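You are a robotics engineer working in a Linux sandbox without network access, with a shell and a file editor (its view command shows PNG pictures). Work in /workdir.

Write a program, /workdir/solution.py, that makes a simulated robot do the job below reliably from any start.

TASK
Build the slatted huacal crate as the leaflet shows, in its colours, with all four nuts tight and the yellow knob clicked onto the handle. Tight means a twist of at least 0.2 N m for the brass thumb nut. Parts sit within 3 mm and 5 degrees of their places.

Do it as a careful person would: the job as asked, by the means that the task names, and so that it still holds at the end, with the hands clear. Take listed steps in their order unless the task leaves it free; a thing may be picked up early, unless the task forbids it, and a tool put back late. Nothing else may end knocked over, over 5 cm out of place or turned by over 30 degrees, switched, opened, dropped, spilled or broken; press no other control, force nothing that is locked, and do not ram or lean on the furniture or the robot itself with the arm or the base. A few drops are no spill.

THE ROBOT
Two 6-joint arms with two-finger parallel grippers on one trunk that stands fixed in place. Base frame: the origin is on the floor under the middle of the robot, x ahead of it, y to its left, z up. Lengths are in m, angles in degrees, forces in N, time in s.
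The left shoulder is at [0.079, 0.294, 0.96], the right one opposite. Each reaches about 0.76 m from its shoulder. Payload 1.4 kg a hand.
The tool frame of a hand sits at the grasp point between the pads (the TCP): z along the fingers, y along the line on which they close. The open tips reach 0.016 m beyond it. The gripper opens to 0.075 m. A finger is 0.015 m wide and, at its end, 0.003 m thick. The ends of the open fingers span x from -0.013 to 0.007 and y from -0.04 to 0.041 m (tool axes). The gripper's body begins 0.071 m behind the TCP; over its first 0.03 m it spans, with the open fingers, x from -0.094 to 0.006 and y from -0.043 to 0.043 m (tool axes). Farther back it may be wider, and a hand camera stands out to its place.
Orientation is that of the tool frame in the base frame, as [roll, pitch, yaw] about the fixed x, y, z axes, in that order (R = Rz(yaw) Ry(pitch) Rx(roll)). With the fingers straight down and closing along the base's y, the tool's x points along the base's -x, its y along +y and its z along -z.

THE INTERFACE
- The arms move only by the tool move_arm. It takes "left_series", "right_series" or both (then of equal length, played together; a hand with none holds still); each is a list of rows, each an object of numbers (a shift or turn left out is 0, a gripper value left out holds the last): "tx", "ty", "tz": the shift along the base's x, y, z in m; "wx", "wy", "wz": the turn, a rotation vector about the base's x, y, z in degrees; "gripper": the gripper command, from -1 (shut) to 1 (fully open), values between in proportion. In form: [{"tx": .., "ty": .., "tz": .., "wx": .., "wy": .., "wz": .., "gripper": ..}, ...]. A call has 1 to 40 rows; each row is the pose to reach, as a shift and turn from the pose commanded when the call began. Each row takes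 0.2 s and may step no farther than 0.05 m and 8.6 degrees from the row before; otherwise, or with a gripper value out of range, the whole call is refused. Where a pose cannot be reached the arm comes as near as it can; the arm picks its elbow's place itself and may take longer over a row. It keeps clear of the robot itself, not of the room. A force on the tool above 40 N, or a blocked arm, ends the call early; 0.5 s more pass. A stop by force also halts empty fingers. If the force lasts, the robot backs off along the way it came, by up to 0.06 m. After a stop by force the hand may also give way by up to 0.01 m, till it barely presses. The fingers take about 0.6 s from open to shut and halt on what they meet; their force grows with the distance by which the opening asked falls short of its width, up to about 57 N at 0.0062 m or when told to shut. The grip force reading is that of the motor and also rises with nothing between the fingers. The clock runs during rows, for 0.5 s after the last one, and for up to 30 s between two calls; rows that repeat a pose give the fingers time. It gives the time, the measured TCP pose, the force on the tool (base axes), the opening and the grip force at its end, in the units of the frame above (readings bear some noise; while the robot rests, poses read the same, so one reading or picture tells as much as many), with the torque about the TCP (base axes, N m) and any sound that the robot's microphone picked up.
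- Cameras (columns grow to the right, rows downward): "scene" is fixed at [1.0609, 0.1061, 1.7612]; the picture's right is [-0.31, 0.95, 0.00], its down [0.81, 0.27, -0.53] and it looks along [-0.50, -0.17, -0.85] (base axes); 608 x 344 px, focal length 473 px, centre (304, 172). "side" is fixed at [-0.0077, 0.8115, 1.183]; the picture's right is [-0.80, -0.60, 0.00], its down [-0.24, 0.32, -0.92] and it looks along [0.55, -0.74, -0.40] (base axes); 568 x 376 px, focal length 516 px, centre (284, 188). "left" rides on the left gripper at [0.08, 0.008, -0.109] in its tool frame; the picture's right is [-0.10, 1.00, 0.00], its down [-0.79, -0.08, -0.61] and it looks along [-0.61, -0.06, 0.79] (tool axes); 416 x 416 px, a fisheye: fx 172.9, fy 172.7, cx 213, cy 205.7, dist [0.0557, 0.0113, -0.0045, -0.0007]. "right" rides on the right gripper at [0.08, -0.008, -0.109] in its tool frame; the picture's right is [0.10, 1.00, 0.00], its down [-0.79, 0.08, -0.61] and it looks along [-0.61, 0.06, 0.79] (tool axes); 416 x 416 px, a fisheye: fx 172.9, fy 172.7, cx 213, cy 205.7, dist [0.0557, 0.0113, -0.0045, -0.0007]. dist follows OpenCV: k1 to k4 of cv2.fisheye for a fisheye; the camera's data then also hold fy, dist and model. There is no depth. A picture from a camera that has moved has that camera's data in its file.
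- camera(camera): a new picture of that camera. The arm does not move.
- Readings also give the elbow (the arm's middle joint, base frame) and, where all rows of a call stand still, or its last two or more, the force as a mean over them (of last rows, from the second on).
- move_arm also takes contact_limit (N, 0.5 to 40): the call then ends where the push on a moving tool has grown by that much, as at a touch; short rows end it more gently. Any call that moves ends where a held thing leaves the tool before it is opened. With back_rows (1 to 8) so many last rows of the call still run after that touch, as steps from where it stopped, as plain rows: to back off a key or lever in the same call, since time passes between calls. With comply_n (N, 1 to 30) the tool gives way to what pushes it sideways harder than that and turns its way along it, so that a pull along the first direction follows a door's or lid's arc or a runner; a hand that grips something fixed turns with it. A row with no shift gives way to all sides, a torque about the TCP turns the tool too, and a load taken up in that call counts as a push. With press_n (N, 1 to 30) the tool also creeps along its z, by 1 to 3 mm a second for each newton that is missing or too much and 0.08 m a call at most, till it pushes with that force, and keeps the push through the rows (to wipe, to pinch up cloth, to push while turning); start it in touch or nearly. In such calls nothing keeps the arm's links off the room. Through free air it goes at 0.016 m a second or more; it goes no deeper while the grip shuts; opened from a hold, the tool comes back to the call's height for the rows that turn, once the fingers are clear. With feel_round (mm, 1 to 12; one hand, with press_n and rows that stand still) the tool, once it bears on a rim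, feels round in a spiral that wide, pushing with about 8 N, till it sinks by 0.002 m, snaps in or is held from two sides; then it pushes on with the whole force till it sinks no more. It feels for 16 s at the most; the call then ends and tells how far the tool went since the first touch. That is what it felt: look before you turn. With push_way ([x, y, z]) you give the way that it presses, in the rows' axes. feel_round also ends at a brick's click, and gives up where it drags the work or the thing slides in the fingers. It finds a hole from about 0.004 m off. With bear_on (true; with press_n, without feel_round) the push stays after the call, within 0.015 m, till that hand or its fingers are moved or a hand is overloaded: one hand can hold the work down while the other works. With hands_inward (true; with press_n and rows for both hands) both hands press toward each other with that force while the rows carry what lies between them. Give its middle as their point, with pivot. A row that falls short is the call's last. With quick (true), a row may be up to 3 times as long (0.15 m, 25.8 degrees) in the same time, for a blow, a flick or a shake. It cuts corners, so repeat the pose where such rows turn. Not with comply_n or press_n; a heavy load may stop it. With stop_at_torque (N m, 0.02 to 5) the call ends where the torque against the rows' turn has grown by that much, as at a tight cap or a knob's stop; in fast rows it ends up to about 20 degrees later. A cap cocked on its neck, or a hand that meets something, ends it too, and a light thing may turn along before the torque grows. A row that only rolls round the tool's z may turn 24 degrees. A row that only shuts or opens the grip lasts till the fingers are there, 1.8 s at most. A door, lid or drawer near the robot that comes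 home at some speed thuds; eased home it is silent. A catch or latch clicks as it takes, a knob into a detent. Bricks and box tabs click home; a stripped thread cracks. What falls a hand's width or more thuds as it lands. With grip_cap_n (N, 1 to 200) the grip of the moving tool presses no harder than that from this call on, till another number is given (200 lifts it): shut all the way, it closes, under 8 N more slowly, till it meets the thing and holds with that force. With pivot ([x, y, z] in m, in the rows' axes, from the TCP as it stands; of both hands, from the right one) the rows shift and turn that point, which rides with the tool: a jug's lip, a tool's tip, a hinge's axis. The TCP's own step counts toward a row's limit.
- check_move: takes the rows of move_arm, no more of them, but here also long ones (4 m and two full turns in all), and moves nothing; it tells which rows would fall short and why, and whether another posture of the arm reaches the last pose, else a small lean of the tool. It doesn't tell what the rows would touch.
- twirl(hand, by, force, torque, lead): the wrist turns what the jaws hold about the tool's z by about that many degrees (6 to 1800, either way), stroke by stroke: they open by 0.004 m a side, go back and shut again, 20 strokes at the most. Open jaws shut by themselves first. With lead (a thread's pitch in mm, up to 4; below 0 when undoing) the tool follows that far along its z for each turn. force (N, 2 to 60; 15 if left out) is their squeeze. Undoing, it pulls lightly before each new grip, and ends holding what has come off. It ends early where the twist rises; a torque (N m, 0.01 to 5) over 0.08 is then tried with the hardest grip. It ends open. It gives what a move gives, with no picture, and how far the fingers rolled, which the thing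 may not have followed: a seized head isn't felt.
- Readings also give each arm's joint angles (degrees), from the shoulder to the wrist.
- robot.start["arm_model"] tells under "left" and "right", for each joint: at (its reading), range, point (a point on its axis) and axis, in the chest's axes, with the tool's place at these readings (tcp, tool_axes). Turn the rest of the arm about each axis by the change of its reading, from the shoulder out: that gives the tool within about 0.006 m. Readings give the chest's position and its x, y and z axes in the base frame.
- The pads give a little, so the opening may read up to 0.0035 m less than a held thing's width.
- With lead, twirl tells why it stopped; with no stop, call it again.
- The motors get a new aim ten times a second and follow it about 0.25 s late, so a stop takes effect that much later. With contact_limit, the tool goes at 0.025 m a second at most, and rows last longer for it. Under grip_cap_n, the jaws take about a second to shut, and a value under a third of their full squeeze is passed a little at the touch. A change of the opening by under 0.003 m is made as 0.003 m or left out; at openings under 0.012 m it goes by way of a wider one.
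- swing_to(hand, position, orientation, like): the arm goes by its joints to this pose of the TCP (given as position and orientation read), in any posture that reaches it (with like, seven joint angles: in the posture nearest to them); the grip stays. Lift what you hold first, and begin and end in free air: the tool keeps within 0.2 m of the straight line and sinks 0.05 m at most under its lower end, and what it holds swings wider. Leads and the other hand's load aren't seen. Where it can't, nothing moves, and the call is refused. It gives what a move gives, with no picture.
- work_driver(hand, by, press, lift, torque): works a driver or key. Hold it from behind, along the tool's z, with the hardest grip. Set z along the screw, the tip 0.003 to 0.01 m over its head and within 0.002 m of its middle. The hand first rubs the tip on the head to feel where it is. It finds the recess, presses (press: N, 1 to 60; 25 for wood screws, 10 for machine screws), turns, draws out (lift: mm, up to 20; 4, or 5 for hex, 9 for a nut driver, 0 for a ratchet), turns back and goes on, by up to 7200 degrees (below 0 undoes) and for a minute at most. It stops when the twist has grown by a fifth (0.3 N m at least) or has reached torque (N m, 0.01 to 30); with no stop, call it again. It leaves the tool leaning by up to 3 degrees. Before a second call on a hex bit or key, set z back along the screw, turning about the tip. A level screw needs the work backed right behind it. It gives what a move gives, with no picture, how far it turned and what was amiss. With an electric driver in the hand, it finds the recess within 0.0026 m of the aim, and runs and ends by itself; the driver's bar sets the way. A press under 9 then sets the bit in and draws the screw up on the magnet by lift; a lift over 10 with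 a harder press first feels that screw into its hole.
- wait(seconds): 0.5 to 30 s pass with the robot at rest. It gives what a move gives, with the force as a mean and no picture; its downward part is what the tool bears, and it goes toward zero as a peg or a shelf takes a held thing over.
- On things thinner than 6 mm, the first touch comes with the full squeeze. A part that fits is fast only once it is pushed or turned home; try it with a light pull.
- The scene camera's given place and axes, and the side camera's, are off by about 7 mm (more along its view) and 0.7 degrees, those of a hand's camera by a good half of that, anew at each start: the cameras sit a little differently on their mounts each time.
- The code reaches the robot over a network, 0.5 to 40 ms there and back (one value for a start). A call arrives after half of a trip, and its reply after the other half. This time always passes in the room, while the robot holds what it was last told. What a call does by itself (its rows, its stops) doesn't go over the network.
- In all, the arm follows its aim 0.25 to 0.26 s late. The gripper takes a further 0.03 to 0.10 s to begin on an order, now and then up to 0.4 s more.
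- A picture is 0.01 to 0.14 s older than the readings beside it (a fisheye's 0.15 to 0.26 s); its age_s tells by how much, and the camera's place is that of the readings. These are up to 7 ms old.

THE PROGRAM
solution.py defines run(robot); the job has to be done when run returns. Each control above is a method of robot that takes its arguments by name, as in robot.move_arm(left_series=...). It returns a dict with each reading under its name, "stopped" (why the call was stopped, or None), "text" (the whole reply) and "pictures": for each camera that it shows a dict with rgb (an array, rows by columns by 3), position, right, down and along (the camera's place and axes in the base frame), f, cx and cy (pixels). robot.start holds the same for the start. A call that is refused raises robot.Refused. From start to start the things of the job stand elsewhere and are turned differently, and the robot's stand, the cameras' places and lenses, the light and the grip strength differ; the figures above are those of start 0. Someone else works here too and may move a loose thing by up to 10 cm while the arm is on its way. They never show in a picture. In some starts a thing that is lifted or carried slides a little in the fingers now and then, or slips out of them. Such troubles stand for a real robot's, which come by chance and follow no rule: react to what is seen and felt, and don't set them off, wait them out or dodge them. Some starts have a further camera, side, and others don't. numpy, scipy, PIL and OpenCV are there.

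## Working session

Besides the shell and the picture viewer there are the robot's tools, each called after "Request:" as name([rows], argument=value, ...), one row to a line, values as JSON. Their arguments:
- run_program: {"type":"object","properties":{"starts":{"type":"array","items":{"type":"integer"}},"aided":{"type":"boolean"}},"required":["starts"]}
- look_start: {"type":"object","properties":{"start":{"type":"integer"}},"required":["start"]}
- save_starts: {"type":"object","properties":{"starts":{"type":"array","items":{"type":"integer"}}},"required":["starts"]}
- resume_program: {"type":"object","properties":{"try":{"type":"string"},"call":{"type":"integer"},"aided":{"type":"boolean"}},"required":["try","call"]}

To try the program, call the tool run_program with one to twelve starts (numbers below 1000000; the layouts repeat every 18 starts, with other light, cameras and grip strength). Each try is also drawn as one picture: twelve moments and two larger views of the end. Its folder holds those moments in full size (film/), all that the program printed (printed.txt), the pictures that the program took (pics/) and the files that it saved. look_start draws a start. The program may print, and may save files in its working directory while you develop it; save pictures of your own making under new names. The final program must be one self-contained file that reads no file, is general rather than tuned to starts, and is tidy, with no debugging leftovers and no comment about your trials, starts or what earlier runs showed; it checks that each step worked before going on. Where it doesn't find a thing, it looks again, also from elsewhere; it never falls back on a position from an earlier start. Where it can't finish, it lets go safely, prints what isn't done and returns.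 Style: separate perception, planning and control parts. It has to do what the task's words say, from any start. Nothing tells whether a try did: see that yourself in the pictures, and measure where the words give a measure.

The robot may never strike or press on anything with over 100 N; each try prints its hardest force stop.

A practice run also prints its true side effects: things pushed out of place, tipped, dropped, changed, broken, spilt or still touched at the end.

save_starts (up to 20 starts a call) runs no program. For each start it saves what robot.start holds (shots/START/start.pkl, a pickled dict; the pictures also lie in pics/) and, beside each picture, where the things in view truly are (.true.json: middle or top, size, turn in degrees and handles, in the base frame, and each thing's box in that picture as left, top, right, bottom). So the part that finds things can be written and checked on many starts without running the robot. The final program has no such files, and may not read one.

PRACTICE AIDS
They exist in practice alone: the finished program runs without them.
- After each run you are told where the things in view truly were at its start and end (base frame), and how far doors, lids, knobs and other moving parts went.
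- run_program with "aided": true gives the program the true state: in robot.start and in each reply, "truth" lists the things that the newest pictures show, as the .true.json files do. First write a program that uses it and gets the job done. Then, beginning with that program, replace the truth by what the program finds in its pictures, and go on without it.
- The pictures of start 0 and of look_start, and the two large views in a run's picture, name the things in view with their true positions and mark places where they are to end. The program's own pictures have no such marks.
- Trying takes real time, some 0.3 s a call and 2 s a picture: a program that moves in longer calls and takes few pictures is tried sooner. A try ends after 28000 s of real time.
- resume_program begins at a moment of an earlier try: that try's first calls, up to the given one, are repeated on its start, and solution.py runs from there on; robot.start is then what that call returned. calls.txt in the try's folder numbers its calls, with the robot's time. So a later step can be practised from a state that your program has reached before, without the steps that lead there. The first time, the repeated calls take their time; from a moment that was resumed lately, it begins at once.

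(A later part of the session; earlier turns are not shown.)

```bash
cd /workdir && cat src/e_detect.py src/h_control.py; cat tmp/b12.py
```

```text
# --------------------------------------------------------------------------------------
# Perception: finding parts by their colours
# --------------------------------------------------------------------------------------

# A typical colour, and the spread of log(R/G), log(B/G) and log(brightness) about it.
TINT = {'table': ((98, 128, 121), (0.07, 0.05, 0.3)), 'wood': ((208, 184, 124), (0.06, 0.08, 0.19)),
        'red': ((198, 76, 73), (0.24, 0.1, 0.24)), 'white': ((236, 246, 236), (0.06, 0.06, 0.16)),
        'green': ((84, 166, 92), (0.13, 0.15, 0.24)), 'blue': ((37, 64, 106), (0.12, 0.14, 0.45)),
        'rod': ((126, 88, 58), (0.09, 0.1, 0.28)), 'yellow': ((152, 131, 46), (0.1, 0.25, 0.45))}
CELL = 0.003


@functools.lru_cache(1)
def tint_shares(view):
    """For each tint, how far each pixel belongs to it."""
    def features(rgb):
        c = np.log(rgb + np.float32(8))
        return c[..., 0] - c[..., 1], c[..., 2] - c[..., 1], np.log(rgb.sum(-1) / 3 + 1)

    seen, likeness = features(view.rgb), {}
    for name, (colour, spreads) in TINT.items():
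        plain, bright = (features(np.minimum(np.float32(colour) * k, view.ceiling)) for k in (1.0, 1.25))
        lows, highs = np.minimum(plain, bright), np.maximum(plain, bright)
        highs[2] = plain[2]
        likeness[name] = np.exp(-0.5 * sum(((f - np.clip(f, low, high)) / np.float32(spread)) ** 2
                                           for f, low, high, spread in zip(seen, lows, highs, spreads)))
    total = sum(likeness.values()) + np.float32(0.004)
    return {name: value / total for name, value in likeness.items()}


def grid(xs, ys):
    return [(x, y) for x in xs for y in ys]


def stencil(kind):
    """A lying part's tint and height, points that should show that tint, and points around that should not."""
    if kind == 'floor':
        x, y = POST_X + DECK_RIM, POST_Y + DECK_RIM
        inside = grid(np.linspace(0.01 - x, x - 0.01, 8), np.linspace(0.01 - y, y - 0.01, 5))
        outside = grid(np.linspace(-x, x, 8), (y + 0.012, -y - 0.012)) + grid((x + 0.012, -x - 0.012), np.linspace(-y, y, 6))
        return 'wood', DECK_TOP, inside, outside
    if kind in ROUND:
        ring = np.array([(math.cos(a), math.sin(a)) for a in np.arange(10) * math.pi / 5])
        return 'yellow', NUT_H, 0.008 * ring, 0.024 * ring
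    if kind == 'rod':
        end = ROD_L / 2 - 0.007
        inside = grid(np.linspace(-end, end, 14), (0,)) + grid((-end,), (0.007, -0.007))
        outside = grid(np.linspace(0.03 - end, end - 0.04, 6), (0.016, -0.016)) + grid((end, end - 0.01), (0.011, -0.011))
        return 'rod', ROD_Z + 0.002, inside, outside + grid((end + 0.018, -end - 0.022), (0, 0))
    if kind == 'rest':
        end = REST_L / 2 - 0.008
        outside = grid(np.linspace(-end, end, 6), (0.03, -0.03)) + grid((end + 0.022, -end - 0.022), (0.014, -0.014))
        return 'wood', 0.008, grid(np.linspace(-end, end, 10), (0.014, -0.014)), outside
    half = POST_Y if kind in ('short', 'blue') else POST_X
    inside = grid(np.linspace(0.01 - half, half - 0.01, 10), (0.004, -0.004)) + grid((half + 0.007, -half - 0.007), (0.005, -0.005))
    sides = (half, half - 0.015, 0.015 - half, -half) if kind == 'blue' else np.linspace(-half, half, 6)
    outside = grid(sides, (0.021, -0.021)) + grid((half + 0.024, -half - 0.024), (0.005, 0, -0.005))
    return 'wood' if kind == 'short' else kind, SLAT_H, inside, outside


def sightings(view, kind, reach, least=0.45):
    """Rough poses, best first, at which the picture looks like a part of this kind on the table."""
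    tint, height, inside, outside = stencil(kind)
    xs, ys = (a[np.abs(a - c) < reach + 0.13]
              for a, c in zip((np.arange(0.05, 0.98, CELL), np.arange(-0.92, 0.92, CELL)), view.pose[:2, 3]))
    x, y = np.meshgrid(xs, ys, indexing='ij')
    uv = view.pixels(np.stack([x, y, np.full(x.shape, TABLE_Z + height)], -1))
    seen = view.sees(uv).astype(np.float32)
    share = view.sample(uv, tint_shares(view)[tint]) * seen
    near = np.hypot(x - view.pose[0, 3], y - view.pose[1, 3]) < reach
    size, stride = (25, 3) if kind == 'floor' else (11, 2) if kind == 'rest' else (5, 1)
    chosen = near & (cv2.blur(share, (size, size)) > (0.3 if kind in ('rod', 'rest') else 0.45))
    centres = np.argwhere(chosen)
    centres = centres[(centres % stride == 0).all(1) & (centres.sum(1) % 2 == 0)]
    if not len(centres):
        return []
    pad = 50
    share, unseen = np.pad(share, pad), np.pad(1 - seen, pad, constant_values=1)
    spoil, width = (1.2 * share + 0.4 * unseen).ravel(), share.shape[1]
    yaws = np.radians(np.arange(0, 1 if kind in ROUND else 360 if kind == 'rod' else 180, 5))
    places = (centres + pad) @ (width, 1)
    scores = np.zeros((len(yaws), len(centres)))
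    for row, yaw in zip(scores, yaws):
        a, b = (np.rint(np.array(p) @ rot_z(yaw)[:2, :2].T / CELL).astype(int) @ (width, 1) for p in (inside, outside))
        row[:] = (share.ravel()[places + a[:, None]] + 0.3 * unseen.ravel()[places + a[:, None]]).mean(0)
        hopeful = row > least
        row[hopeful] -= spoil[places[hopeful] + b[:, None]].mean(0)
    best, found = scores.max(0), []
    room = (0.1, 0.1) if kind == 'floor' else (0.018, 0.018) if kind in ROUND else (0.06, 0.016)
    while best.max() > least and len(found) < KIT[kind] + 4:
        k = best.argmax()
        T = pose((xs[centres[k, 0]], ys[centres[k, 1]], TABLE_Z), rot_z(yaws[scores[:, k].argmax()]))
        found.append(T)
        best[(np.abs((centres - centres[k]) * CELL @ T[:2, :2]) < room).all(1)] = 0
    return found


def looks_right(view, body, others):
    """Whether the body shows its own colour, its holes are dark and, lying loose, it has the table around it."""
    tint, height, inside, outside = stencil(body.kind)
    eye = view.pose[:3, 3]

    def visible(points, owner):
        uv = view.pixels(apply(body.pose, points))
        return uv[view.sees(uv) & (cast(eye, view.rays(uv), [body] + others)[3] == owner)]

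    def level(points, z):
        return np.column_stack([points, np.full(len(points), z)])

    def mean(uv, image, default):
        return view.sample(uv, image).mean() if len(uv) else default

    shares, luma = tint_shares(view), view.rgb @ LUMA
    own = visible(level(inside, height), 0)
    if len(own) < 0.4 * len(inside) or mean(own, shares[tint], 0) < 0.5:
        return False
    if mean(visible(level(1.15 * np.array(outside), 0), -1), shares['table'], 1) < 0.35:
        return False
    holes = [centre for centre, axis, _ in body.shape.holes if axis[2]]
    if body.kind == 'knob':
        return mean(visible([(0, 0, KNOB_H + KNOB_CAP_H)], 0), luma, 0) > 0.93 * mean(own, luma, 0)
    return not holes or mean(visible(holes, 0), luma, math.inf) < 0.88 * max(mean(own, luma, 0), 90 * (tint == 'blue'))


def overlap(a, b):
    """Whether two lying parts would take up the same room."""
    if {a.kind, b.kind} == {'rod', 'rest'}:
        return False
    for one, other in ((a, b), (b, a)):
        points = apply(inv(other.pose) @ one.pose, np.pad(stencil(one.kind)[2], ((0, 0), (0, 1))))
        if (np.abs(points[:, :2]) < np.abs(other.shape.edges[:, :2]).max(0)).all(1).mean() > 0.25:
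            return True
    return False


def find(view, kinds, known=(), reach=0.42):
    """The parts of these kinds that lie on the table in this view, apart from the known ones."""
    rated = []
    for kind in kinds:
        for T in sightings(view, kind, reach):
            body = Body(kind, T).may_slide(0.008, 0.08)
            if not any(overlap(body, other) for other in known):
                matched, expected = fit(view, [body], reaches=(6, 3, 2, 1.5), others=known).agreement()
                if matched[0] > max(0.5 * expected[0], 12):
                    rated.append((matched[0] * (matched[0] / expected[0]) ** 2, body))
    found = []
    for _, body in sorted(rated, key=lambda pair: -pair[0]):
        if not any(overlap(body, other) for other in found) and looks_right(view, body, found + list(known)):
            found.append(body)
    return found


def rough_slats(view):
    """The floor and the slats that a view clearly shows, free to follow its camera over the table."""
    found = []
    for kind in dict.fromkeys(('floor',) + LAYERS):
        for T in sightings(view, kind, 0.35, 0.6)[:KIT[kind]]:
            body = Body(kind, T).may_slide(0.05, 0.15)
            if not any(overlap(body, other) for other in found):
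                found.append(body)
    return found


def hues(rgb):
    """The number of the table's or slats' colour that each colour is nearest to, whatever its brightness."""
    def chroma(c):
        c = np.log(np.asarray(c, np.float32) + 8)
        return c[..., ::2] - c[..., 1:2]

    known = chroma([TINT[name][0] for name in ('table', 'wood', 'red', 'white', 'green', 'blue')])
    return ((chroma(rgb)[..., None, :] - known) ** 2).sum(-1).argmin(-1)


def hue_scores(view, body, steps):
    """How well the body and the table round it show their colours if it has slid by each of these steps (x, y, yaw)."""
    eye, corners = view.pose[:3, 3], body.shape.edges[:, :3]
    low, high = corners.min(0) - (0.025, 0.025, 0.01), corners.max(0) + (0.025, 0.025, 0)
    rays = unit(apply(body.pose, np.random.default_rng(0).uniform(low, high, (1200, 3))) - eye)
    depth, _, colour, _ = cast(eye, rays, [body])
    points = eye + depth[:, None] * rays - body.position
    near = norm(points[:, :2], axis=1) < body.shape.radius + 0.08
    points, expected = points[near], hues(colour[near])
    picture, scores = np.where(view.usable, hues(view.rgb), -1), []
    for part in np.array_split(steps, 1 + len(steps) // 400):
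        xy = placed(part, points)
        uv = view.pixels(np.dstack([xy, np.broadcast_to(points[:, 2], xy.shape[:2])]) + body.position)
        column, row = np.moveaxis(np.clip(np.rint(uv).astype(int), 0, np.array(picture.shape[::-1]) - 1), -1, 0)
        seen = picture[row, column]
        scores.append(((seen == expected).sum(1) + 10) / ((seen >= 0).sum(1) + 30))
    return np.concatenate(scores)


def relocate(view, body):
    """The pose, up to a hand's width and more from where it was, at which a body best shows its colours."""
    copy = Body(body.kind, body.pose, body.shape)
    for distance, angle, count in ((0.13, 0.45, 11), (0.03, 0.2, 5), (0.008, 0.06, 3)):
        shifts = np.linspace(-distance, distance, 2 * count + 1)
        steps = np.stack(np.meshgrid(shifts, shifts, np.linspace(-angle, angle, 7)), -1).reshape(-1, 3)
        x, y, yaw = steps[(hue_scores(view, copy, steps) - 0.2 * norm(steps * (1, 1, 0.1), axis=1)).argmax()]
        copy.pose = displaced(copy.pose, np.array([x, y, 0, 0, 0, yaw]))
    return copy


# --------------------------------------------------------------------------------------
# Control: one arm
# --------------------------------------------------------------------------------------

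FULL_OPENING = 0.075


def ran_through(reading):
    return not reading['stopped'] and 'as far as the arm can' not in reading['text']


def heard(reading, sound):
    return sound in str(reading.get('heard', ''))


def move_together(hands, aims):
    """Take both hands' commands evenly to new poses in the same time."""
    steps = [difference(hand.aim, aim) for hand, aim in zip(hands, aims)]
    count = min(30, max(len(line(hand.aim, aim, 0.008, 0.03)) for hand, aim in zip(hands, aims)))
    series = {}
    for hand, step in zip(hands, steps):
        series.update(hand.rows([displaced(hand.aim, step * min(1, k / count)) for k in range(1, count + 3)]))
    reading = hands[0].robot.move_arm(**series)
    for hand, aim in zip(hands, aims):
        hand.take_reading(reading, aim if ran_through(reading) else None)
    return reading


class Hand:
    """Moves the true tool along poses, making up for the soft joints, and keeps track of what it holds."""

    def __init__(self, robot, side):
        self.robot, self.side, self.model = robot, side, ArmModel(side)
        self.reading = robot.start
        self.aim = self._read_pose()
        self.lag = np.zeros(6)
        self.mount = camera_mount(View(robot.start['pictures'][side]), self.aim, self.opening)
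        self.load, self.grasp, self.shut = [], None, False

    def _read_pose(self):
        turn = Rotation.from_euler('xyz', self.reading[self.side + '_orientation'], degrees=True)
        return pose(self.reading[self.side + '_position'], turn.as_matrix())

    @property
    def joints(self):
        return self.model.chain.inverse(self._read_pose())

    @property
    def tool(self):
        return self.model.tool(self.joints)

    @property
    def opening(self):
        return self.reading[self.side + '_grip_width']

    @property
    def force(self):
        return np.array(self.reading[self.side + '_force'])

    @property
    def torque(self):
        return np.array(self.reading[self.side + '_torque'])

    def view(self):
        view = View(self.robot.camera(camera=self.side)['pictures'][self.side])
        view.pose = self.tool @ self.mount
        hide_gripper(view, self.tool, self.opening)
        return view

    def take_reading(self, reading, aim=None):
        """Without an aim, the call has ended somewhere on its way and the arm rests there."""
        self.reading = reading
        self.aim = displaced(self._read_pose(), self.lag) if aim is None else aim
        self.carry(self.load)

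    def carry(self, load):
        """The bodies that go with the tool, each with its pose in the tool's frame; the gripped one first."""
        self.load = load
        for body, hold in load:
            body.pose = self.tool @ hold

    @property
    def hold(self):
        return self.load[0][1]

    def correct(self, change=None):
        """Add what a picture says about the tool's pose here, or forget all that on leaving for elsewhere."""
        self.model.drift = np.eye(4) if change is None else change @ self.model.drift
        self.carry(self.load)

    def forget_tilt(self):
        """A picture tells the tool's place far better than its tilt, so only the place is handed on to the next one."""
        place = self.tool[:3, 3]
        self.correct()
        self.correct(pose(place - self.tool[:3, 3]))

    def rows(self, aims, opening=None):
        rows = []
        for aim in aims:
            step = difference(self.aim, aim)
            rows.append(dict(zip(('tx', 'ty', 'tz', 'wx', 'wy', 'wz'), np.r_[step[:3], np.degrees(step[3:])].tolist())))
            if opening is not None:
                rows[-1]['gripper'] = float(np.clip(2 * opening / FULL_OPENING - 1, -1, 1))
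        return {self.side + '_series': rows}

    def _send(self, aims, opening=None, **options):
        reading = self.robot.move_arm(**self.rows(aims, opening), **options)
        self.take_reading(reading, aims[-1] if ran_through(reading) else None)
        return not reading['stopped'] and norm(difference(self.aim, aims[-1]) * np.repeat([1, 0.1], 3)) < 0.01

    def _nominal(self, T):
        q = self.model.joints(T)
        if np.isnan(q).any():
            raise Setback('a pose is out of reach')
        return self.model.chain.forward(q)

    def follow(self, poses, touching=False, **options):
        """One row for each pose. What a free move ends short by is added to the next ones."""
        aims = [self.aim]
        for T in poses:
            aims += list(line(aims[-1], displaced(self._nominal(T), self.lag), 0.048, math.radians(25 if 'quick' in options else 8.4)))
        for first in range(1, len(aims), 20):
            if not self._send(aims[first:first + 20], **options):
                return False
        if not touching:
            self.lag += 0.7 * difference(self._read_pose(), self._nominal(poses[-1]))
        return True

    def must_follow(self, poses, **options):
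        if not self.follow(poses, **options):
            raise Setback(f'the {self.side} arm was stopped: {self.reading["stopped"] or "out of reach"}')

    def move(self, T, pace=0.02, **options):
        self.must_follow([*line(self.tool, T, pace, 5 * pace), T], **options)

    def settle(self, T, tolerance=0.001, tries=4):
        for _ in range(tries):
            error = difference(self.tool, T)
            if norm(error[:3]) < tolerance and norm(error[3:]) < 8 * tolerance:
                return
            self.must_follow([T, T])

    def approach(self, T, tolerance=0.0007):
        """Bring the load to a pose always from the same side: the first joint has play that its reading doesn't show."""
        aside = 0.005 * self.model.sign * rot_z(self.model.bearing(T[:3, 3]))[:, 1]
        for _ in range(2):
            self.must_follow([shifted(T, k * aside) for k in (1, 1, 0.5, 0.2, 0, 0)])
            if norm(lead_offsets(self.load[0][0], T @ self.hold)[:, :2], axis=1).max() < tolerance:
                return

    def grip(self, opening, force=200):
        self.shut = opening == 0
        self._send([self.aim], opening, grip_cap_n=force)
        if self.shut:
            self._send([self.aim] * 2)
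exec(open('/workdir/tmp/bench.py').read())
def hue_map(view, body, steps, load=()):
    eye=view.pose[:3,3]
    uv=view.pixels(apply(body.pose,body.shape.edges[:,:3])); lo,hi=np.maximum(uv.min(0)-12,0),np.minimum(uv.max(0)+12,415)
    uv=np.random.default_rng(0).uniform(lo,hi,(2500,2)); uv=uv[view.sees(uv)]
    rays=view.rays(uv); depth,_,colour,owner=cast(eye,rays,[body]+list(load))
    points=eye+depth[:,None]*rays-body.position
    near=(norm(points[:,:2],axis=1)<body.shape.radius+0.03)&(owner<1)
    points,expected=points[near],hues(colour[near])
    picture=np.where(view.usable,hues(view.rgb),-1)
    xy=placed(steps,points)
    uv=view.pixels(np.dstack([xy,np.broadcast_to(points[:,2],xy.shape[:2])])+body.position)
    column,row=np.moveaxis(np.clip(np.rint(uv).astype(int),0,np.array(picture.shape[::-1])-1),-1,0)
    seen=picture[row,column]
    return ((seen==expected).sum(1)+10)/((seen>=0).sum(1)+30),len(points)
sh=np.arange(-3,4)*.004; steps=np.stack(np.meshgrid(sh,sh,(-.04,0,.04)),-1).reshape(-1,3); mid=len(steps)//2
if __name__=='__main__':
  for run in sys.argv[1:]:
    R=Run(run); out=[]; t0=time.process_time(); cnt=0
    for l in R.looks:
        if l['focus']!=0 or not l['parts'] or 'after' not in l: continue
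        sc,h,focus=R.setup(l); v=h.view(); v.pose=l['after'][0]@h.mount; sc.crate.pose=l['after'][1]
        for (b,_),T in zip(h.load,l['after'][2]): b.pose=T
        s,n=hue_map(v,sc.crate,steps,[b for b,_ in h.load]); k=s.argmax(); cnt+=1; out.append(s[mid])
        if s[k]-s[mid]>0.012: print(run[2:],l['n'],l['chain'][1],len(l['parts']),n,'%.3f -> %.3f'%(s[mid],s[k]),steps[k]*(1e3,1e3,57))
    print(run,cnt,'looks',np.percentile(out,(0,5,50)).round(2),(time.process_time()-t0)/cnt)
```

```bash
cd /workdir && cat src/g_plan.py
```

```text
# --------------------------------------------------------------------------------------
# Planning: room for the hand
# --------------------------------------------------------------------------------------

JOINT_MARGIN = math.radians(5)
CLEARANCES = ((0.002, 0.0), (0.006, 0.004), (0.014, 0.012))
SHOULDER_BAR = ((0.0, -0.46), (0.168, 0.46), 0.87)
HOVER = 0.045


class Setback(Exception):
    """A step didn't go as planned. Looking again and planning anew may mend it."""


def spread(a, b, spacing):
    a, b = np.asarray(a, float), np.asarray(b, float)
    return np.linspace(a, b, 1 + math.ceil(norm(b - a) / spacing))


@functools.lru_cache(None)
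def hand_points(opening):
    """Points on the underside of the hand, and which of the clearances each one needs."""
    finger = np.array([(7, 23, -60), (7, 11, -26), (7, 6.3, -14), (7, 2.8, 6), (7, 1, 14), (4.5, 0.5, 16), (-5, 0.5, 16),
                       (-14, 2.8, 6), (-31, 6.3, -14), (-41, 11, -26), (-56, 19, -44), (-94, 23, -56)]) / 1000
    outer = np.vstack([spread(a, b, 0.005) for a, b in zip(finger, finger[1:])])
    points = fingers(np.vstack([spread(p * (1, 0, 1), p, 0.007) for p in outer]), opening)
    for y in np.linspace(-0.045, 0.045, 10):
        points += [spread((-0.094, y, -0.06), (0.008, y, -0.06), 0.009), spread((0.008, y, -0.06), (0.008, y, -0.087), 0.009)]
    for a in np.linspace(-1.6, 1.6, 9):
        x, y = 0.029 * math.cos(a) - 0.044, 0.029 * math.sin(a)
        points.append(spread((x, y, -0.09), (x, y, -0.2), 0.01))
    for y in (-0.008, 0.008):
        points.append(spread((-0.015, 0, -0.107), (0.075, y, -0.107), 0.007))
        points.append(np.mgrid[-1:2, -1:2, -1:2].reshape(3, -1).T * 0.011 @ rot_y(-0.66).T + (0.086, y, -0.117))
    points = np.vstack(points)
    return points, (points[:, 2] < -0.012).astype(int)


def outline_points(shape):
    """Points along all edges of a shape and under its cylinders."""
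    below = [spread(c - half * axis, c + half * axis, 0.006) - r * UP * (1 - abs(axis[2])) for c, axis, r, half, *_ in shape.cylinders]
    return np.vstack([shape.edges[::2, :3], *below])


class Room:
    """Heights of all that stands on the table, widened by each of the clearances."""

    def __init__(self, scene, without=(), more=()):
        heights = height_map([b for b in scene.bodies if b not in without] + list(more))
        heights[scene.clutter] = np.maximum(heights[scene.clutter], 0.2)
        rows, columns = cells(SHOULDER_BAR[:2])
        heights[slice(*rows), slice(*columns)] = SHOULDER_BAR[2] - TABLE_Z
        self.heights = np.array([cv2.dilate(heights, disc(aside)) + TABLE_Z + above for aside, above in CLEARANCES])

    def clear(self, poses, points, levels):
        p = np.einsum('...ij,nj->...ni', poses[..., :3, :3], points, optimize=True) + poses[..., None, :3, 3]
        return (p[..., 2] >= self.heights[(np.minimum(levels, len(CLEARANCES) - 1), *cells(p))]).all(-1)

    def fits_hand(self, poses, opening, roomier=0):
        points, levels = hand_points(round(opening, 3))
        return self.clear(poses, points, levels + roomier)


def backed(poses, distance):
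    """Tool poses drawn back, between straight up and along the fingers."""
    poses = np.array(poses)
    poses[..., :3, 3] += distance * unit(UP - poses[..., :3, 2])
    return poses


def reach_costs(model, poses):
    """Zero for poses well within the arm's range, infinite for those outside it."""
    margin = model.margin(poses)
    return np.where(margin > JOINT_MARGIN, np.maximum(0, 1 - margin / 0.4), np.inf)


def raised(model, T, height):
    """The nearest pose within reach that is at least this high and turned the same way."""
    outward = rot_z(model.bearing(T[:3, 3]))[:, 0]
    for shift in sorted(np.arange(-0.16, 0.1, 0.02), key=abs):
        candidate = shifted(T, outward * shift + UP * max(0.0, height - T[2, 3]))
        if model.margin(candidate) > JOINT_MARGIN / 2:
            return candidate
    return None


def plan_route(hand, room, goal, opening):
    """The corners of the lowest way to the goal that keeps the hand and its load clear."""
    model, start = hand.model, hand.tool
    if model.margin(goal) < 0:
        raise Setback('a pose is out of reach')
    load = [apply(hold, outline_points(body.shape)) for body, hold in hand.load]

    def blocked(A, B, roomier):
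        path = model.swing(A, B, 0.008)
        clear = room.fits_hand(path, opening, roomier)
        for points in load:
            clear &= room.clear(path, points, min(roomier, 1) * 2)
        return np.sum(~clear)

    options = []
    for height in np.arange(0.79, 1.04, 0.02):
        up, down = raised(model, start, height), raised(model, goal, height)
        if up is not None and down is not None and not blocked(up, down, 2):
            options.append((blocked(start, up, 0) + blocked(down, goal, 0), len(options), [up, down, goal]))
            if options[-1][0] == 0:
                break
    if not options:
        raise Setback('there is no free way')
    return min(options)[2]


# --------------------------------------------------------------------------------------
# Planning: grasps
# --------------------------------------------------------------------------------------

TIP_CORNERS = np.array([(0.007, 0, 0.014), (0.0045, 0, 0.016), (-0.005, 0, 0.016)])
PAD = np.array([0.0, 0.0, 0.010])
LEANS = (0, 10, 18, 25, 32, 39, 45)


class Grasps:
    """Ways to hold one kind of part: tool poses in its frame, its width there, and a cost for each."""

    def __init__(self, rows):
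        self.poses, self.widths, self.costs = (np.array(column) for column in zip(*rows))

    @staticmethod
    def at(x, low, heading, lean):
        """The pads meet the part at x, and the fingertips end this high over its underside."""
        T = hand_pose((0, 0, 0), heading, lean)
        return shifted(T, (x, 0, 0) - apply(T, PAD) * (1, 1, 0) + UP * (low - apply(T, TIP_CORNERS)[:, 2].min()))


def bar_grasps(half, extra_cost=0.0):
    offsets = np.r_[-half - 0.003, np.arange(0.062 - half, -half + 0.008, -0.014), np.arange(0.076 - half, 0.02, 0.014)]
    return [(Grasps.at(end * s, 0.002, 90 - 90 * end, lean), SLAT_W, extra_cost + 8 * abs(s) + abs(lean - 20) / 100)
            for end in (1, -1) for s in offsets for lean in LEANS]


def round_grasps(width, low, leans):
    return [(Grasps.at(0, low, heading, lean), width, abs(lean) / 100) for heading in range(0, 360, 15) for lean in leans]


def kit_grasps():
    grasps = {kind: bar_grasps(POST_X) for kind in ('red', 'white', 'green')}
    grasps['short'] = bar_grasps(POST_Y)
    grasps['blue'] = [(Grasps.at(0, LUG_TOP - 0.026, heading, lean), LUG_W if heading % 180 else LUG_T, abs(lean - 15) / 100)
                      for heading in (0, 90, 180, 270) for lean in LEANS]
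    grasps['nut'] = round_grasps(2 * NUT_R, 0.002, LEANS)
    grasps['knob'] = round_grasps(2 * KNOB_R, 0.0045, (-38, -30, -22) + LEANS)
    grasps['rest'] = [(Grasps.at(x * (REST_L - REST_BLOCK) / 2, 0.003, heading, lean), REST_W, abs(lean - 15) / 100)
                      for x in (1, -1) for heading in (0, 180) for lean in LEANS]
    grasps['rod'] = [(Grasps.at((HEAD_L - ROD_L) / 2 - 0.006, ROD_Z - 0.008, 0, lean), 2 * HEAD_R, abs(lean - 39) / 30) for lean in LEANS]
    return {kind: Grasps(rows) for kind, rows in grasps.items()}


GRASPS = kit_grasps()
PLAY_NARROW, PLAY_WIDE = 0.009, 0.016


def grasp_costs(model, room, poses, widths):
    """What it costs to bring the open fingers to each of these tool poses; infinite where they can't get there."""
    costs = np.maximum(reach_costs(model, poses), reach_costs(model, backed(poses, HOVER)))
    for width in set(widths):
        chosen = np.flatnonzero(np.isfinite(costs) & (widths == width))
        way = np.array([backed(poses[chosen], d) for d in (0, 0.015, 0.03, HOVER)])
        costs[chosen[~room.fits_hand(way, width + PLAY_NARROW).all(0)]] = np.inf
        costs[chosen] += 0.5 * ~room.fits_hand(way[0], width + PLAY_WIDE) + 0.3 * ~room.fits_hand(way[1], width + PLAY_WIDE, 1)
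    return costs


def pick_costs(hand, scene, body):
    grasps = GRASPS[body.kind]
    riders = scene.of_kind('rod') if body.kind == 'rest' else []
    costs = grasp_costs(hand.model, Room(scene, [body] + riders), body.pose @ grasps.poses, grasps.widths)
    return costs + grasps.costs + 5 * max(0.0, hand.model.distance(body.position) - 0.5)


def lowest_release(model, room, seat, grasp, width):
    """How far above its seat a slat held like this has to be let go, and the cost of the way there."""
    top = TABLE_Z + POST_TOP - seat[2, 3]
    lifts = np.r_[np.arange(0, top, 0.003), top + 0.012, top + 0.025]
    poses = np.array([shifted(seat @ grasp, UP * lift) for lift in lifts])
    cost = reach_costs(model, poses[[0, -1]]).max()
    if not np.isfinite(cost):
        return 0.0, cost
    blocked = np.flatnonzero(~room.fits_hand(poses, width + PLAY_NARROW))
    drop = lifts[blocked[-1]] + 0.003 if len(blocked) else 0.0
    return drop, cost + 40 * drop if drop < min(0.035, top - 0.02) or not len(blocked) else np.inf


NUT_GRIP = Grasps.at(0, 0.004, 0, 18)
NUT_SEATS = [pose(post + UP * (POST_TOP - THREAD)) for post in POSTS]
STARTED_NUTS = [shifted(seat, NUT_TRAVEL * UP) for seat in NUT_SEATS]


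def plan_stroke(model, crate, seat, grasp):
    """Places of a nut, 4 degrees apart, in the longest clockwise turn that the arm can make with this grasp."""
    middle = model.bearing(apply(crate.pose, seat[:3, 3])) - yaw_of(crate.pose)
    places = np.array([seat @ pose(rotation=rot_z(middle + a)) for a in np.radians(np.arange(120, -121, -4))])
    margins = [model.margin(pose(lift * UP) @ crate.pose @ places @ grasp) for lift in (0, THREAD + 0.012)]
    reached = np.minimum(*margins) > 0.8 * JOINT_MARGIN
    runs = [list(run) for good, run in itertools.groupby(range(len(places)), reached.__getitem__) if good]
    return places[max(runs, key=len, default=[])]


ROD_SEATS = [turn @ pose((ROD_L / 2 - HEAD_L - LUG_FACE, 0, EYE_HEIGHT - ROD_Z)) for turn in (np.eye(4), HALF_TURN)]
KNOB_SEAT = inv(ROD_SEATS[0]) @ pose((LUG_FACE, 0, EYE_HEIGHT), [(0, 0, 1), (0, -1, 0), (1, 0, 0)])
SPIGOT = ROD_L - HEAD_L - 2 * LUG_FACE
LUG_GRIPS = [place @ turn @ Grasps.at(0, LUG_TOP - 0.02, 90, lean)
             for place in slat_places(len(LAYERS) - 1) for turn in (np.eye(4), HALF_TURN) for lean in (18, 25, 32)]


def sliding_cost(model, seat, kind, hold, length):
    """What it costs to bring a part to its seat along its axis from this far away."""
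    back = leads(kind)[1][:, 2]
    return reach_costs(model, np.array([seat @ pose(gap * back) @ inv(hold) for gap in np.linspace(0, length, 5)])).max()


def round_hold(grasp):
    """The pose of a round part in the tool's frame, turned about its own axis to face as the hand does."""
    return inv(grasp) @ pose(rotation=rot_z(math.atan2(-grasp[0, 1], grasp[1, 1])))


def plan_lug_grasp(hand, scene):
    """A tool pose, in the crate's frame, that takes the nearer lug from outside."""
    poses = scene.crate.pose @ np.array(LUG_GRIPS)
    costs = np.maximum(reach_costs(hand.model, poses), reach_costs(hand.model, backed(poses, HOVER)))
    costs += [10 * hand.model.distance(T[:3, 3]) + T[2, 0] for T in backed(poses, HOVER)]
    if not np.isfinite(costs.min()):
        raise Setback('the crate is out of reach')
    return LUG_GRIPS[costs.argmin()]


# --------------------------------------------------------------------------------------
# Planning: places to put things down
# --------------------------------------------------------------------------------------

def free_spots(scene, body, without, reserved):
    """Poses on the table at which the body would lie clear of everything and outside the reserved area."""
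    taken = (height_map([b for b in scene.bodies if b not in without]) > 0) | scene.clutter | reserved
    taken = cv2.dilate(taken.astype(np.uint8), disc(0.02)) | cv2.dilate((~scene.table).astype(np.uint8), disc(0.014))
    footprint = np.vstack([apply(inv(body.pose) @ b.pose, outline_points(b.shape)) for b in without])
    footprint = np.unique(np.round(footprint * (1, 1, 0) / 0.004), axis=0) * 0.004
    x, y = np.mgrid[0.22:0.64:0.02, -0.64:0.65:0.02].reshape(2, -1)
    centres = np.column_stack([x, y, np.full(len(x), TABLE_Z)])
    centres = centres[taken[cells(centres)] == 0]
    spots = []
    for yaw in np.arange(24) * math.pi / 12:
        R = rot_z(yaw)
        spots += [pose(p, R) for p in centres[~taken[cells(centres[:, None] + footprint @ R.T)].any(1)]]
    return np.array(spots).reshape(-1, 4, 4)


def later_room(scene, crate_pose):
    """The room once the crate is built, give or take a little, and the loose parts are gone."""
    shape = Shape()
    shape.box((0, 0, 0.08), (2 * POST_X + 0.05, 2 * POST_Y + 0.05, 0.16), 'wood')
    return Room(scene, scene.bodies, [Body('floor', crate_pose, shape.done())])


def boxed_in(hands, room, body):
    """Whether no hand can get at a part."""
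    grasps = GRASPS[body.kind]
    return not any(np.isfinite(grasp_costs(hand.model, room, body.pose @ grasps.poses, grasps.widths)).any() for hand in hands)


def plan_relay(scene, hands, body, wanted, reserved, later=None):
    """A hand, a grasp and a spot, so that afterwards one of the wanted (hand, tool pose, width) can take the body.

    Where there is no such spot, one that is nearer to a hand that is wanted."""
    grasps = GRASPS[body.kind]
    moved = [body] + (scene.of_kind('rod') if body.kind == 'rest' else [])
    room, spots = Room(scene, moved), free_spots(scene, body, moved, reserved)
    if not len(spots):
        return None
    homes = np.array([hand.model.chain.base[:2] + (0.34, 0) for hand in {hand for hand, _, _ in wanted}])
    away = norm(spots[:, None, :2, 3] - homes, axis=2).min(1)
    onward = np.array([reach_costs(hand.model, spots @ T) for hand, T, _ in wanted])
    must_leave = reserved[cells(apply(body.pose, body.shape.edges[:, :3]))].any() or later is not None
    progress = must_leave | (away < norm(body.position[:2] - homes, axis=1).min() - 0.04)
    worth = np.minimum(onward.min(0), np.where(progress, 5, np.inf)) + 3 * away + norm(spots[:, :2, 3] - body.position[:2], axis=1)
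    options = []
    for hand in hands:
        costs = pick_costs(hand, scene, body)
        for g in np.argsort(costs)[:8]:
            total = costs[g] + worth + reach_costs(hand.model, spots @ grasps.poses[g])
            options += [(total[s], hand, g, s) for s in np.argsort(total)[:300] if np.isfinite(total[s])]
    for _, hand, g, s in sorted(options, key=lambda option: option[0]):
        needs = [(room, hand, grasps.poses[g], grasps.widths[g])]
        if np.isfinite(onward[:, s].min()):
            needs += [(r, *wanted[onward[:, s].argmin()]) for r in (room, later) if r]
        if all(np.isfinite(grasp_costs(h.model, r, (spots[s] @ T)[None], np.array([w]))[0]) for r, h, T, w in needs):
            return hand, g, spots[s]
    return None


def plan_crate_move(scene, hands, reserved):
    """A hand, its grasp on the handle and a pose, along the handle, at which the crate is out of the reserved area."""
    crate, options = scene.crate, []
    taken = cv2.dilate((height_map(scene.loose) > 0).astype(np.uint8), disc(0.01)) > 0
    taken |= scene.clutter | ~scene.table
    for way in (1, -1):
        for shift in np.arange(0.02, 0.4, 0.01):
            goal = crate.pose @ pose((way * shift, 0, 0))
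            under = cells(apply(goal, DECK_OUTLINE))
            if taken[under].any():
                break
            if not reserved[under].any():
                for hand, heading, lean in itertools.product(hands, (0, 180), (0, 10, 18)):
                    grasp = Grasps.at(0, EYE_HEIGHT - 0.009, heading, lean)
                    poses = np.array([crate.pose @ grasp, goal @ grasp])
                    options.append((5 * shift + reach_costs(hand.model, np.r_[poses, backed(poses, HOVER)]).max(), hand, grasp, goal))
                break
    cost, *move = min(options, key=lambda option: option[0], default=[np.inf])
    if not np.isfinite(cost):
        raise Setback('the crate cannot be moved aside')
    return move


# --------------------------------------------------------------------------------------
# Planning: dragging things over the table
# --------------------------------------------------------------------------------------

POST_GRIP_Z = 0.078


def dragged(states, handles, shifts, gyration, steps=8):
    """States (x, y, yaw) that a thing passes when a point of it is pulled straight and it turns freely about that point."""
    x, y, yaw = np.moveaxis(np.asarray(states, float), -1, 0)
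    r = (handles[..., 0] + 1j * handles[..., 1]) * np.exp(1j * yaw)
    point, step = x + 1j * y + r, (shifts[..., 0] + 1j * shifts[..., 1]) / steps
    path = []
    for _ in range(steps):
        turn = (r.conjugate() * step).imag / (gyration ** 2 + np.abs(r) ** 2)
        point, r, yaw = point + step, r * np.exp(1j * turn), yaw + turn
        path.append(np.stack([(point - r).real, (point - r).imag, yaw], -1))
    return np.stack(path, -2)


def state_of(T):
    return np.array([T[0, 3], T[1, 3], yaw_of(T)])


def pose_of(state):
    return pose((state[0], state[1], TABLE_Z), rot_z(state[2]))


def rim(half_length, half_width):
    corners = [(half_length, half_width, 0), (-half_length, half_width, 0), (-half_length, -half_width, 0), (half_length, -half_width, 0)]
    return np.vstack([spread(a, b, 0.018) for a, b in zip(corners, corners[1:] + corners[:1])])


DECK_OUTLINE = rim(POST_X + DECK_RIM, POST_Y + DECK_RIM)


def station_miss(states, station):
    """How far the floor is from its station, in units of what is allowed."""
    return np.maximum(norm(states[..., :2] - station[:2], axis=-1) / 0.012,
                      np.abs(wrap(states[..., 2] - station[2], math.pi)) / 0.09)


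def plan_floor_strokes(scene, hands, station):
    """Series of pulls at the posts that bring the floor to its station, best first: (post, shift, states passed) each."""
    in_the_way = cv2.dilate((height_map(scene.loose) > 0).astype(np.float32), disc(0.004))
    in_the_way += 30 * (scene.clutter | ~scene.table)
    bases = np.array([hand.model.chain.base[:2] for hand in hands])
    post, angle, length = (a.ravel() for a in np.meshgrid(range(4), np.arange(24) * math.pi / 12, (0.012, 0.025, 0.04, 0.06, 0.09, 0.12, 0.16)))
    shifts = length[:, None] * np.column_stack([np.cos(angle), np.sin(angle)])
    beam, done = [(0.0, state_of(scene.crate.pose), [])], []
    for _ in range(6):
        options = []
        for spent, state, strokes in beam:
            paths = dragged(state, POSTS[post], shifts, 0.1)
            start = placed(state, POSTS)[post]
            reach = np.maximum(*(norm(p[:, None] - bases, axis=2) for p in (start, start + shifts))).min(1)
            cost = spent + 1 + 3 * length + 30 * np.maximum(reach - 0.53, 0) + np.where(reach > 0.58, np.inf, 0)
            cost += 0.1 * in_the_way[cells(placed(paths[:, 1::2], DECK_OUTLINE))].sum((1, 2))
            ends = paths[:, -1]
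            left = 25 * norm(ends[:, :2] - station[:2], axis=1) + 2.5 * np.abs(wrap(ends[:, 2] - station[2], math.pi))
            options += [(cost[k] + left[k], cost[k], ends[k], strokes + [(post[k], shifts[k], paths[k])]) for k in np.argsort(cost + left)[:40]]
        options.sort(key=lambda option: option[0])
        done += [o for o in options if station_miss(o[2], station) < 0.7]
        distinct = {tuple(np.round(o[2] / (0.015, 0.015, 0.12))): o for o in options[::-1] if station_miss(o[2], station) >= 0.7}
        beam = [o[1:] for o in sorted(distinct.values(), key=lambda option: option[0])[:25]]
    return [o[3] for o in sorted(done, key=lambda option: option[0]) + options if np.isfinite(o[0])]


def plan_post_pull(scene, hands, post, shift, states):
    """A hand and its tool pose at the post, from where it can make this pull."""
    point = apply(scene.crate.pose, POSTS[post] + UP * POST_GRIP_Z)
    without_post = cv2.circle(np.ones(MAP_SIZE, np.uint8), tuple(int(c) for c in cells(point)[::-1]), 12, 0, -1) == 0
    rooms = [Room(scene), Room(scene, [scene.crate], [Body('floor', pose_of(states[-1]))])]
    rooms[0].heights[:, without_post] = TABLE_Z + DECK_TOP
    rooms[1].heights[:, np.roll(without_post, np.rint(shift / MAP_CELL).astype(int), (0, 1))] = TABLE_Z + DECK_TOP
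    options = []
    for hand in hands:
        bearing = math.degrees(hand.model.bearing(point + np.r_[shift, 0] / 2))
        turns = [(turn, lean) for turn in (0, 20, -20, 40, -40, 60, -60) for lean in (15, 25, 35)]
        poses = np.array([hand_pose(point, bearing + turn, lean) for turn, lean in turns])
        costs = np.array([abs(turn) / 200 + abs(lean - 25) / 100 for turn, lean in turns]) + hand.model.distance(point)
        for room, moved in zip(rooms, (poses, poses + pose(np.r_[shift, 0]) - np.eye(4))):
            costs += grasp_costs(hand.model, room, moved, np.full(len(poses), 0.02))
        options.append((costs.min(), hand, poses[costs.argmin()]))
    cost, hand, T = min(options, key=lambda option: option[0])
    return (hand, T) if np.isfinite(cost) else None


def plan_finger_drag(scene, hands, body):
    """A hand, its tool pose with the shut fingertips in a hole of a far slat, and a pull that brings the slat nearer."""
    room = Room(scene, [body])
    half = body.shape.holes[0][0][0]
    outline = rim(half + SLAT_END, SLAT_W / 2)
    options = []
    for hand, end in itertools.product(hands, (half, -half)):
        point = apply(body.pose, (end, 0, SLAT_H))
        bearing = hand.model.bearing(point)
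        for lean, roll, turn in itertools.product((25, 35, 45, 52, 60), (0, 60, -60, 90, -90), (0, 20, -20)):
            R = hand_pose(point, math.degrees(bearing) + turn, lean)[:3, :3] @ rot_z(math.radians(roll))
            corners = TIP_CORNERS @ R.T
            T = pose(point - corners[corners[:, 2].argmin()], R)
            cost = float(reach_costs(hand.model, T)) + lean / 100 + abs(roll) / 200 + abs(turn) / 100
            if np.isfinite(cost) and room.fits_hand(np.array([shifted(T, -0.004 * UP), backed(T, 0.02), backed(T, HOVER)]), 0.0).all():
                options.append((cost + 3 * hand.model.distance(point), hand, end, T))
    if not options:
        return None
    _, hand, end, T = min(options, key=lambda option: option[0])
    angle, length = (a.ravel() for a in np.meshgrid(hand.model.bearing(T[:3, 3]) + np.radians(np.arange(110, 251, 10)), np.arange(0.04, 0.17, 0.02)))
    shifts = length[:, None] * np.column_stack([np.cos(angle), np.sin(angle)])
    paths = dragged(state_of(body.pose), np.array([end, 0]), shifts, half / 2)
    crowding = (room.heights[2][cells(placed(paths, outline))] > TABLE_Z + 0.02).mean(2)
    grasps = GRASPS[body.kind]
    costs = 3 * length + 3 * crowding.mean(1) + 10 * crowding[:, -1]
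    for k, shift in enumerate(shifts):
        way = line(T, shifted(T, np.r_[shift, 0]), 0.01, 1)
        poses = pose_of(paths[k, -1]) @ grasps.poses
        if room.fits_hand(way, 0.0).all() and np.isfinite(reach_costs(hand.model, way).max()):
            costs[k] += min(3 + 10 * hand.model.distance(way[-1, :3, 3]), (grasps.costs + grasp_costs(hand.model, room, poses, grasps.widths)).min())
        else:
            costs[k] = np.inf
    k = costs.argmin()
    return (hand, T, np.r_[shifts[k], 0], paths[k, -1]) if np.isfinite(costs[k]) else None
```

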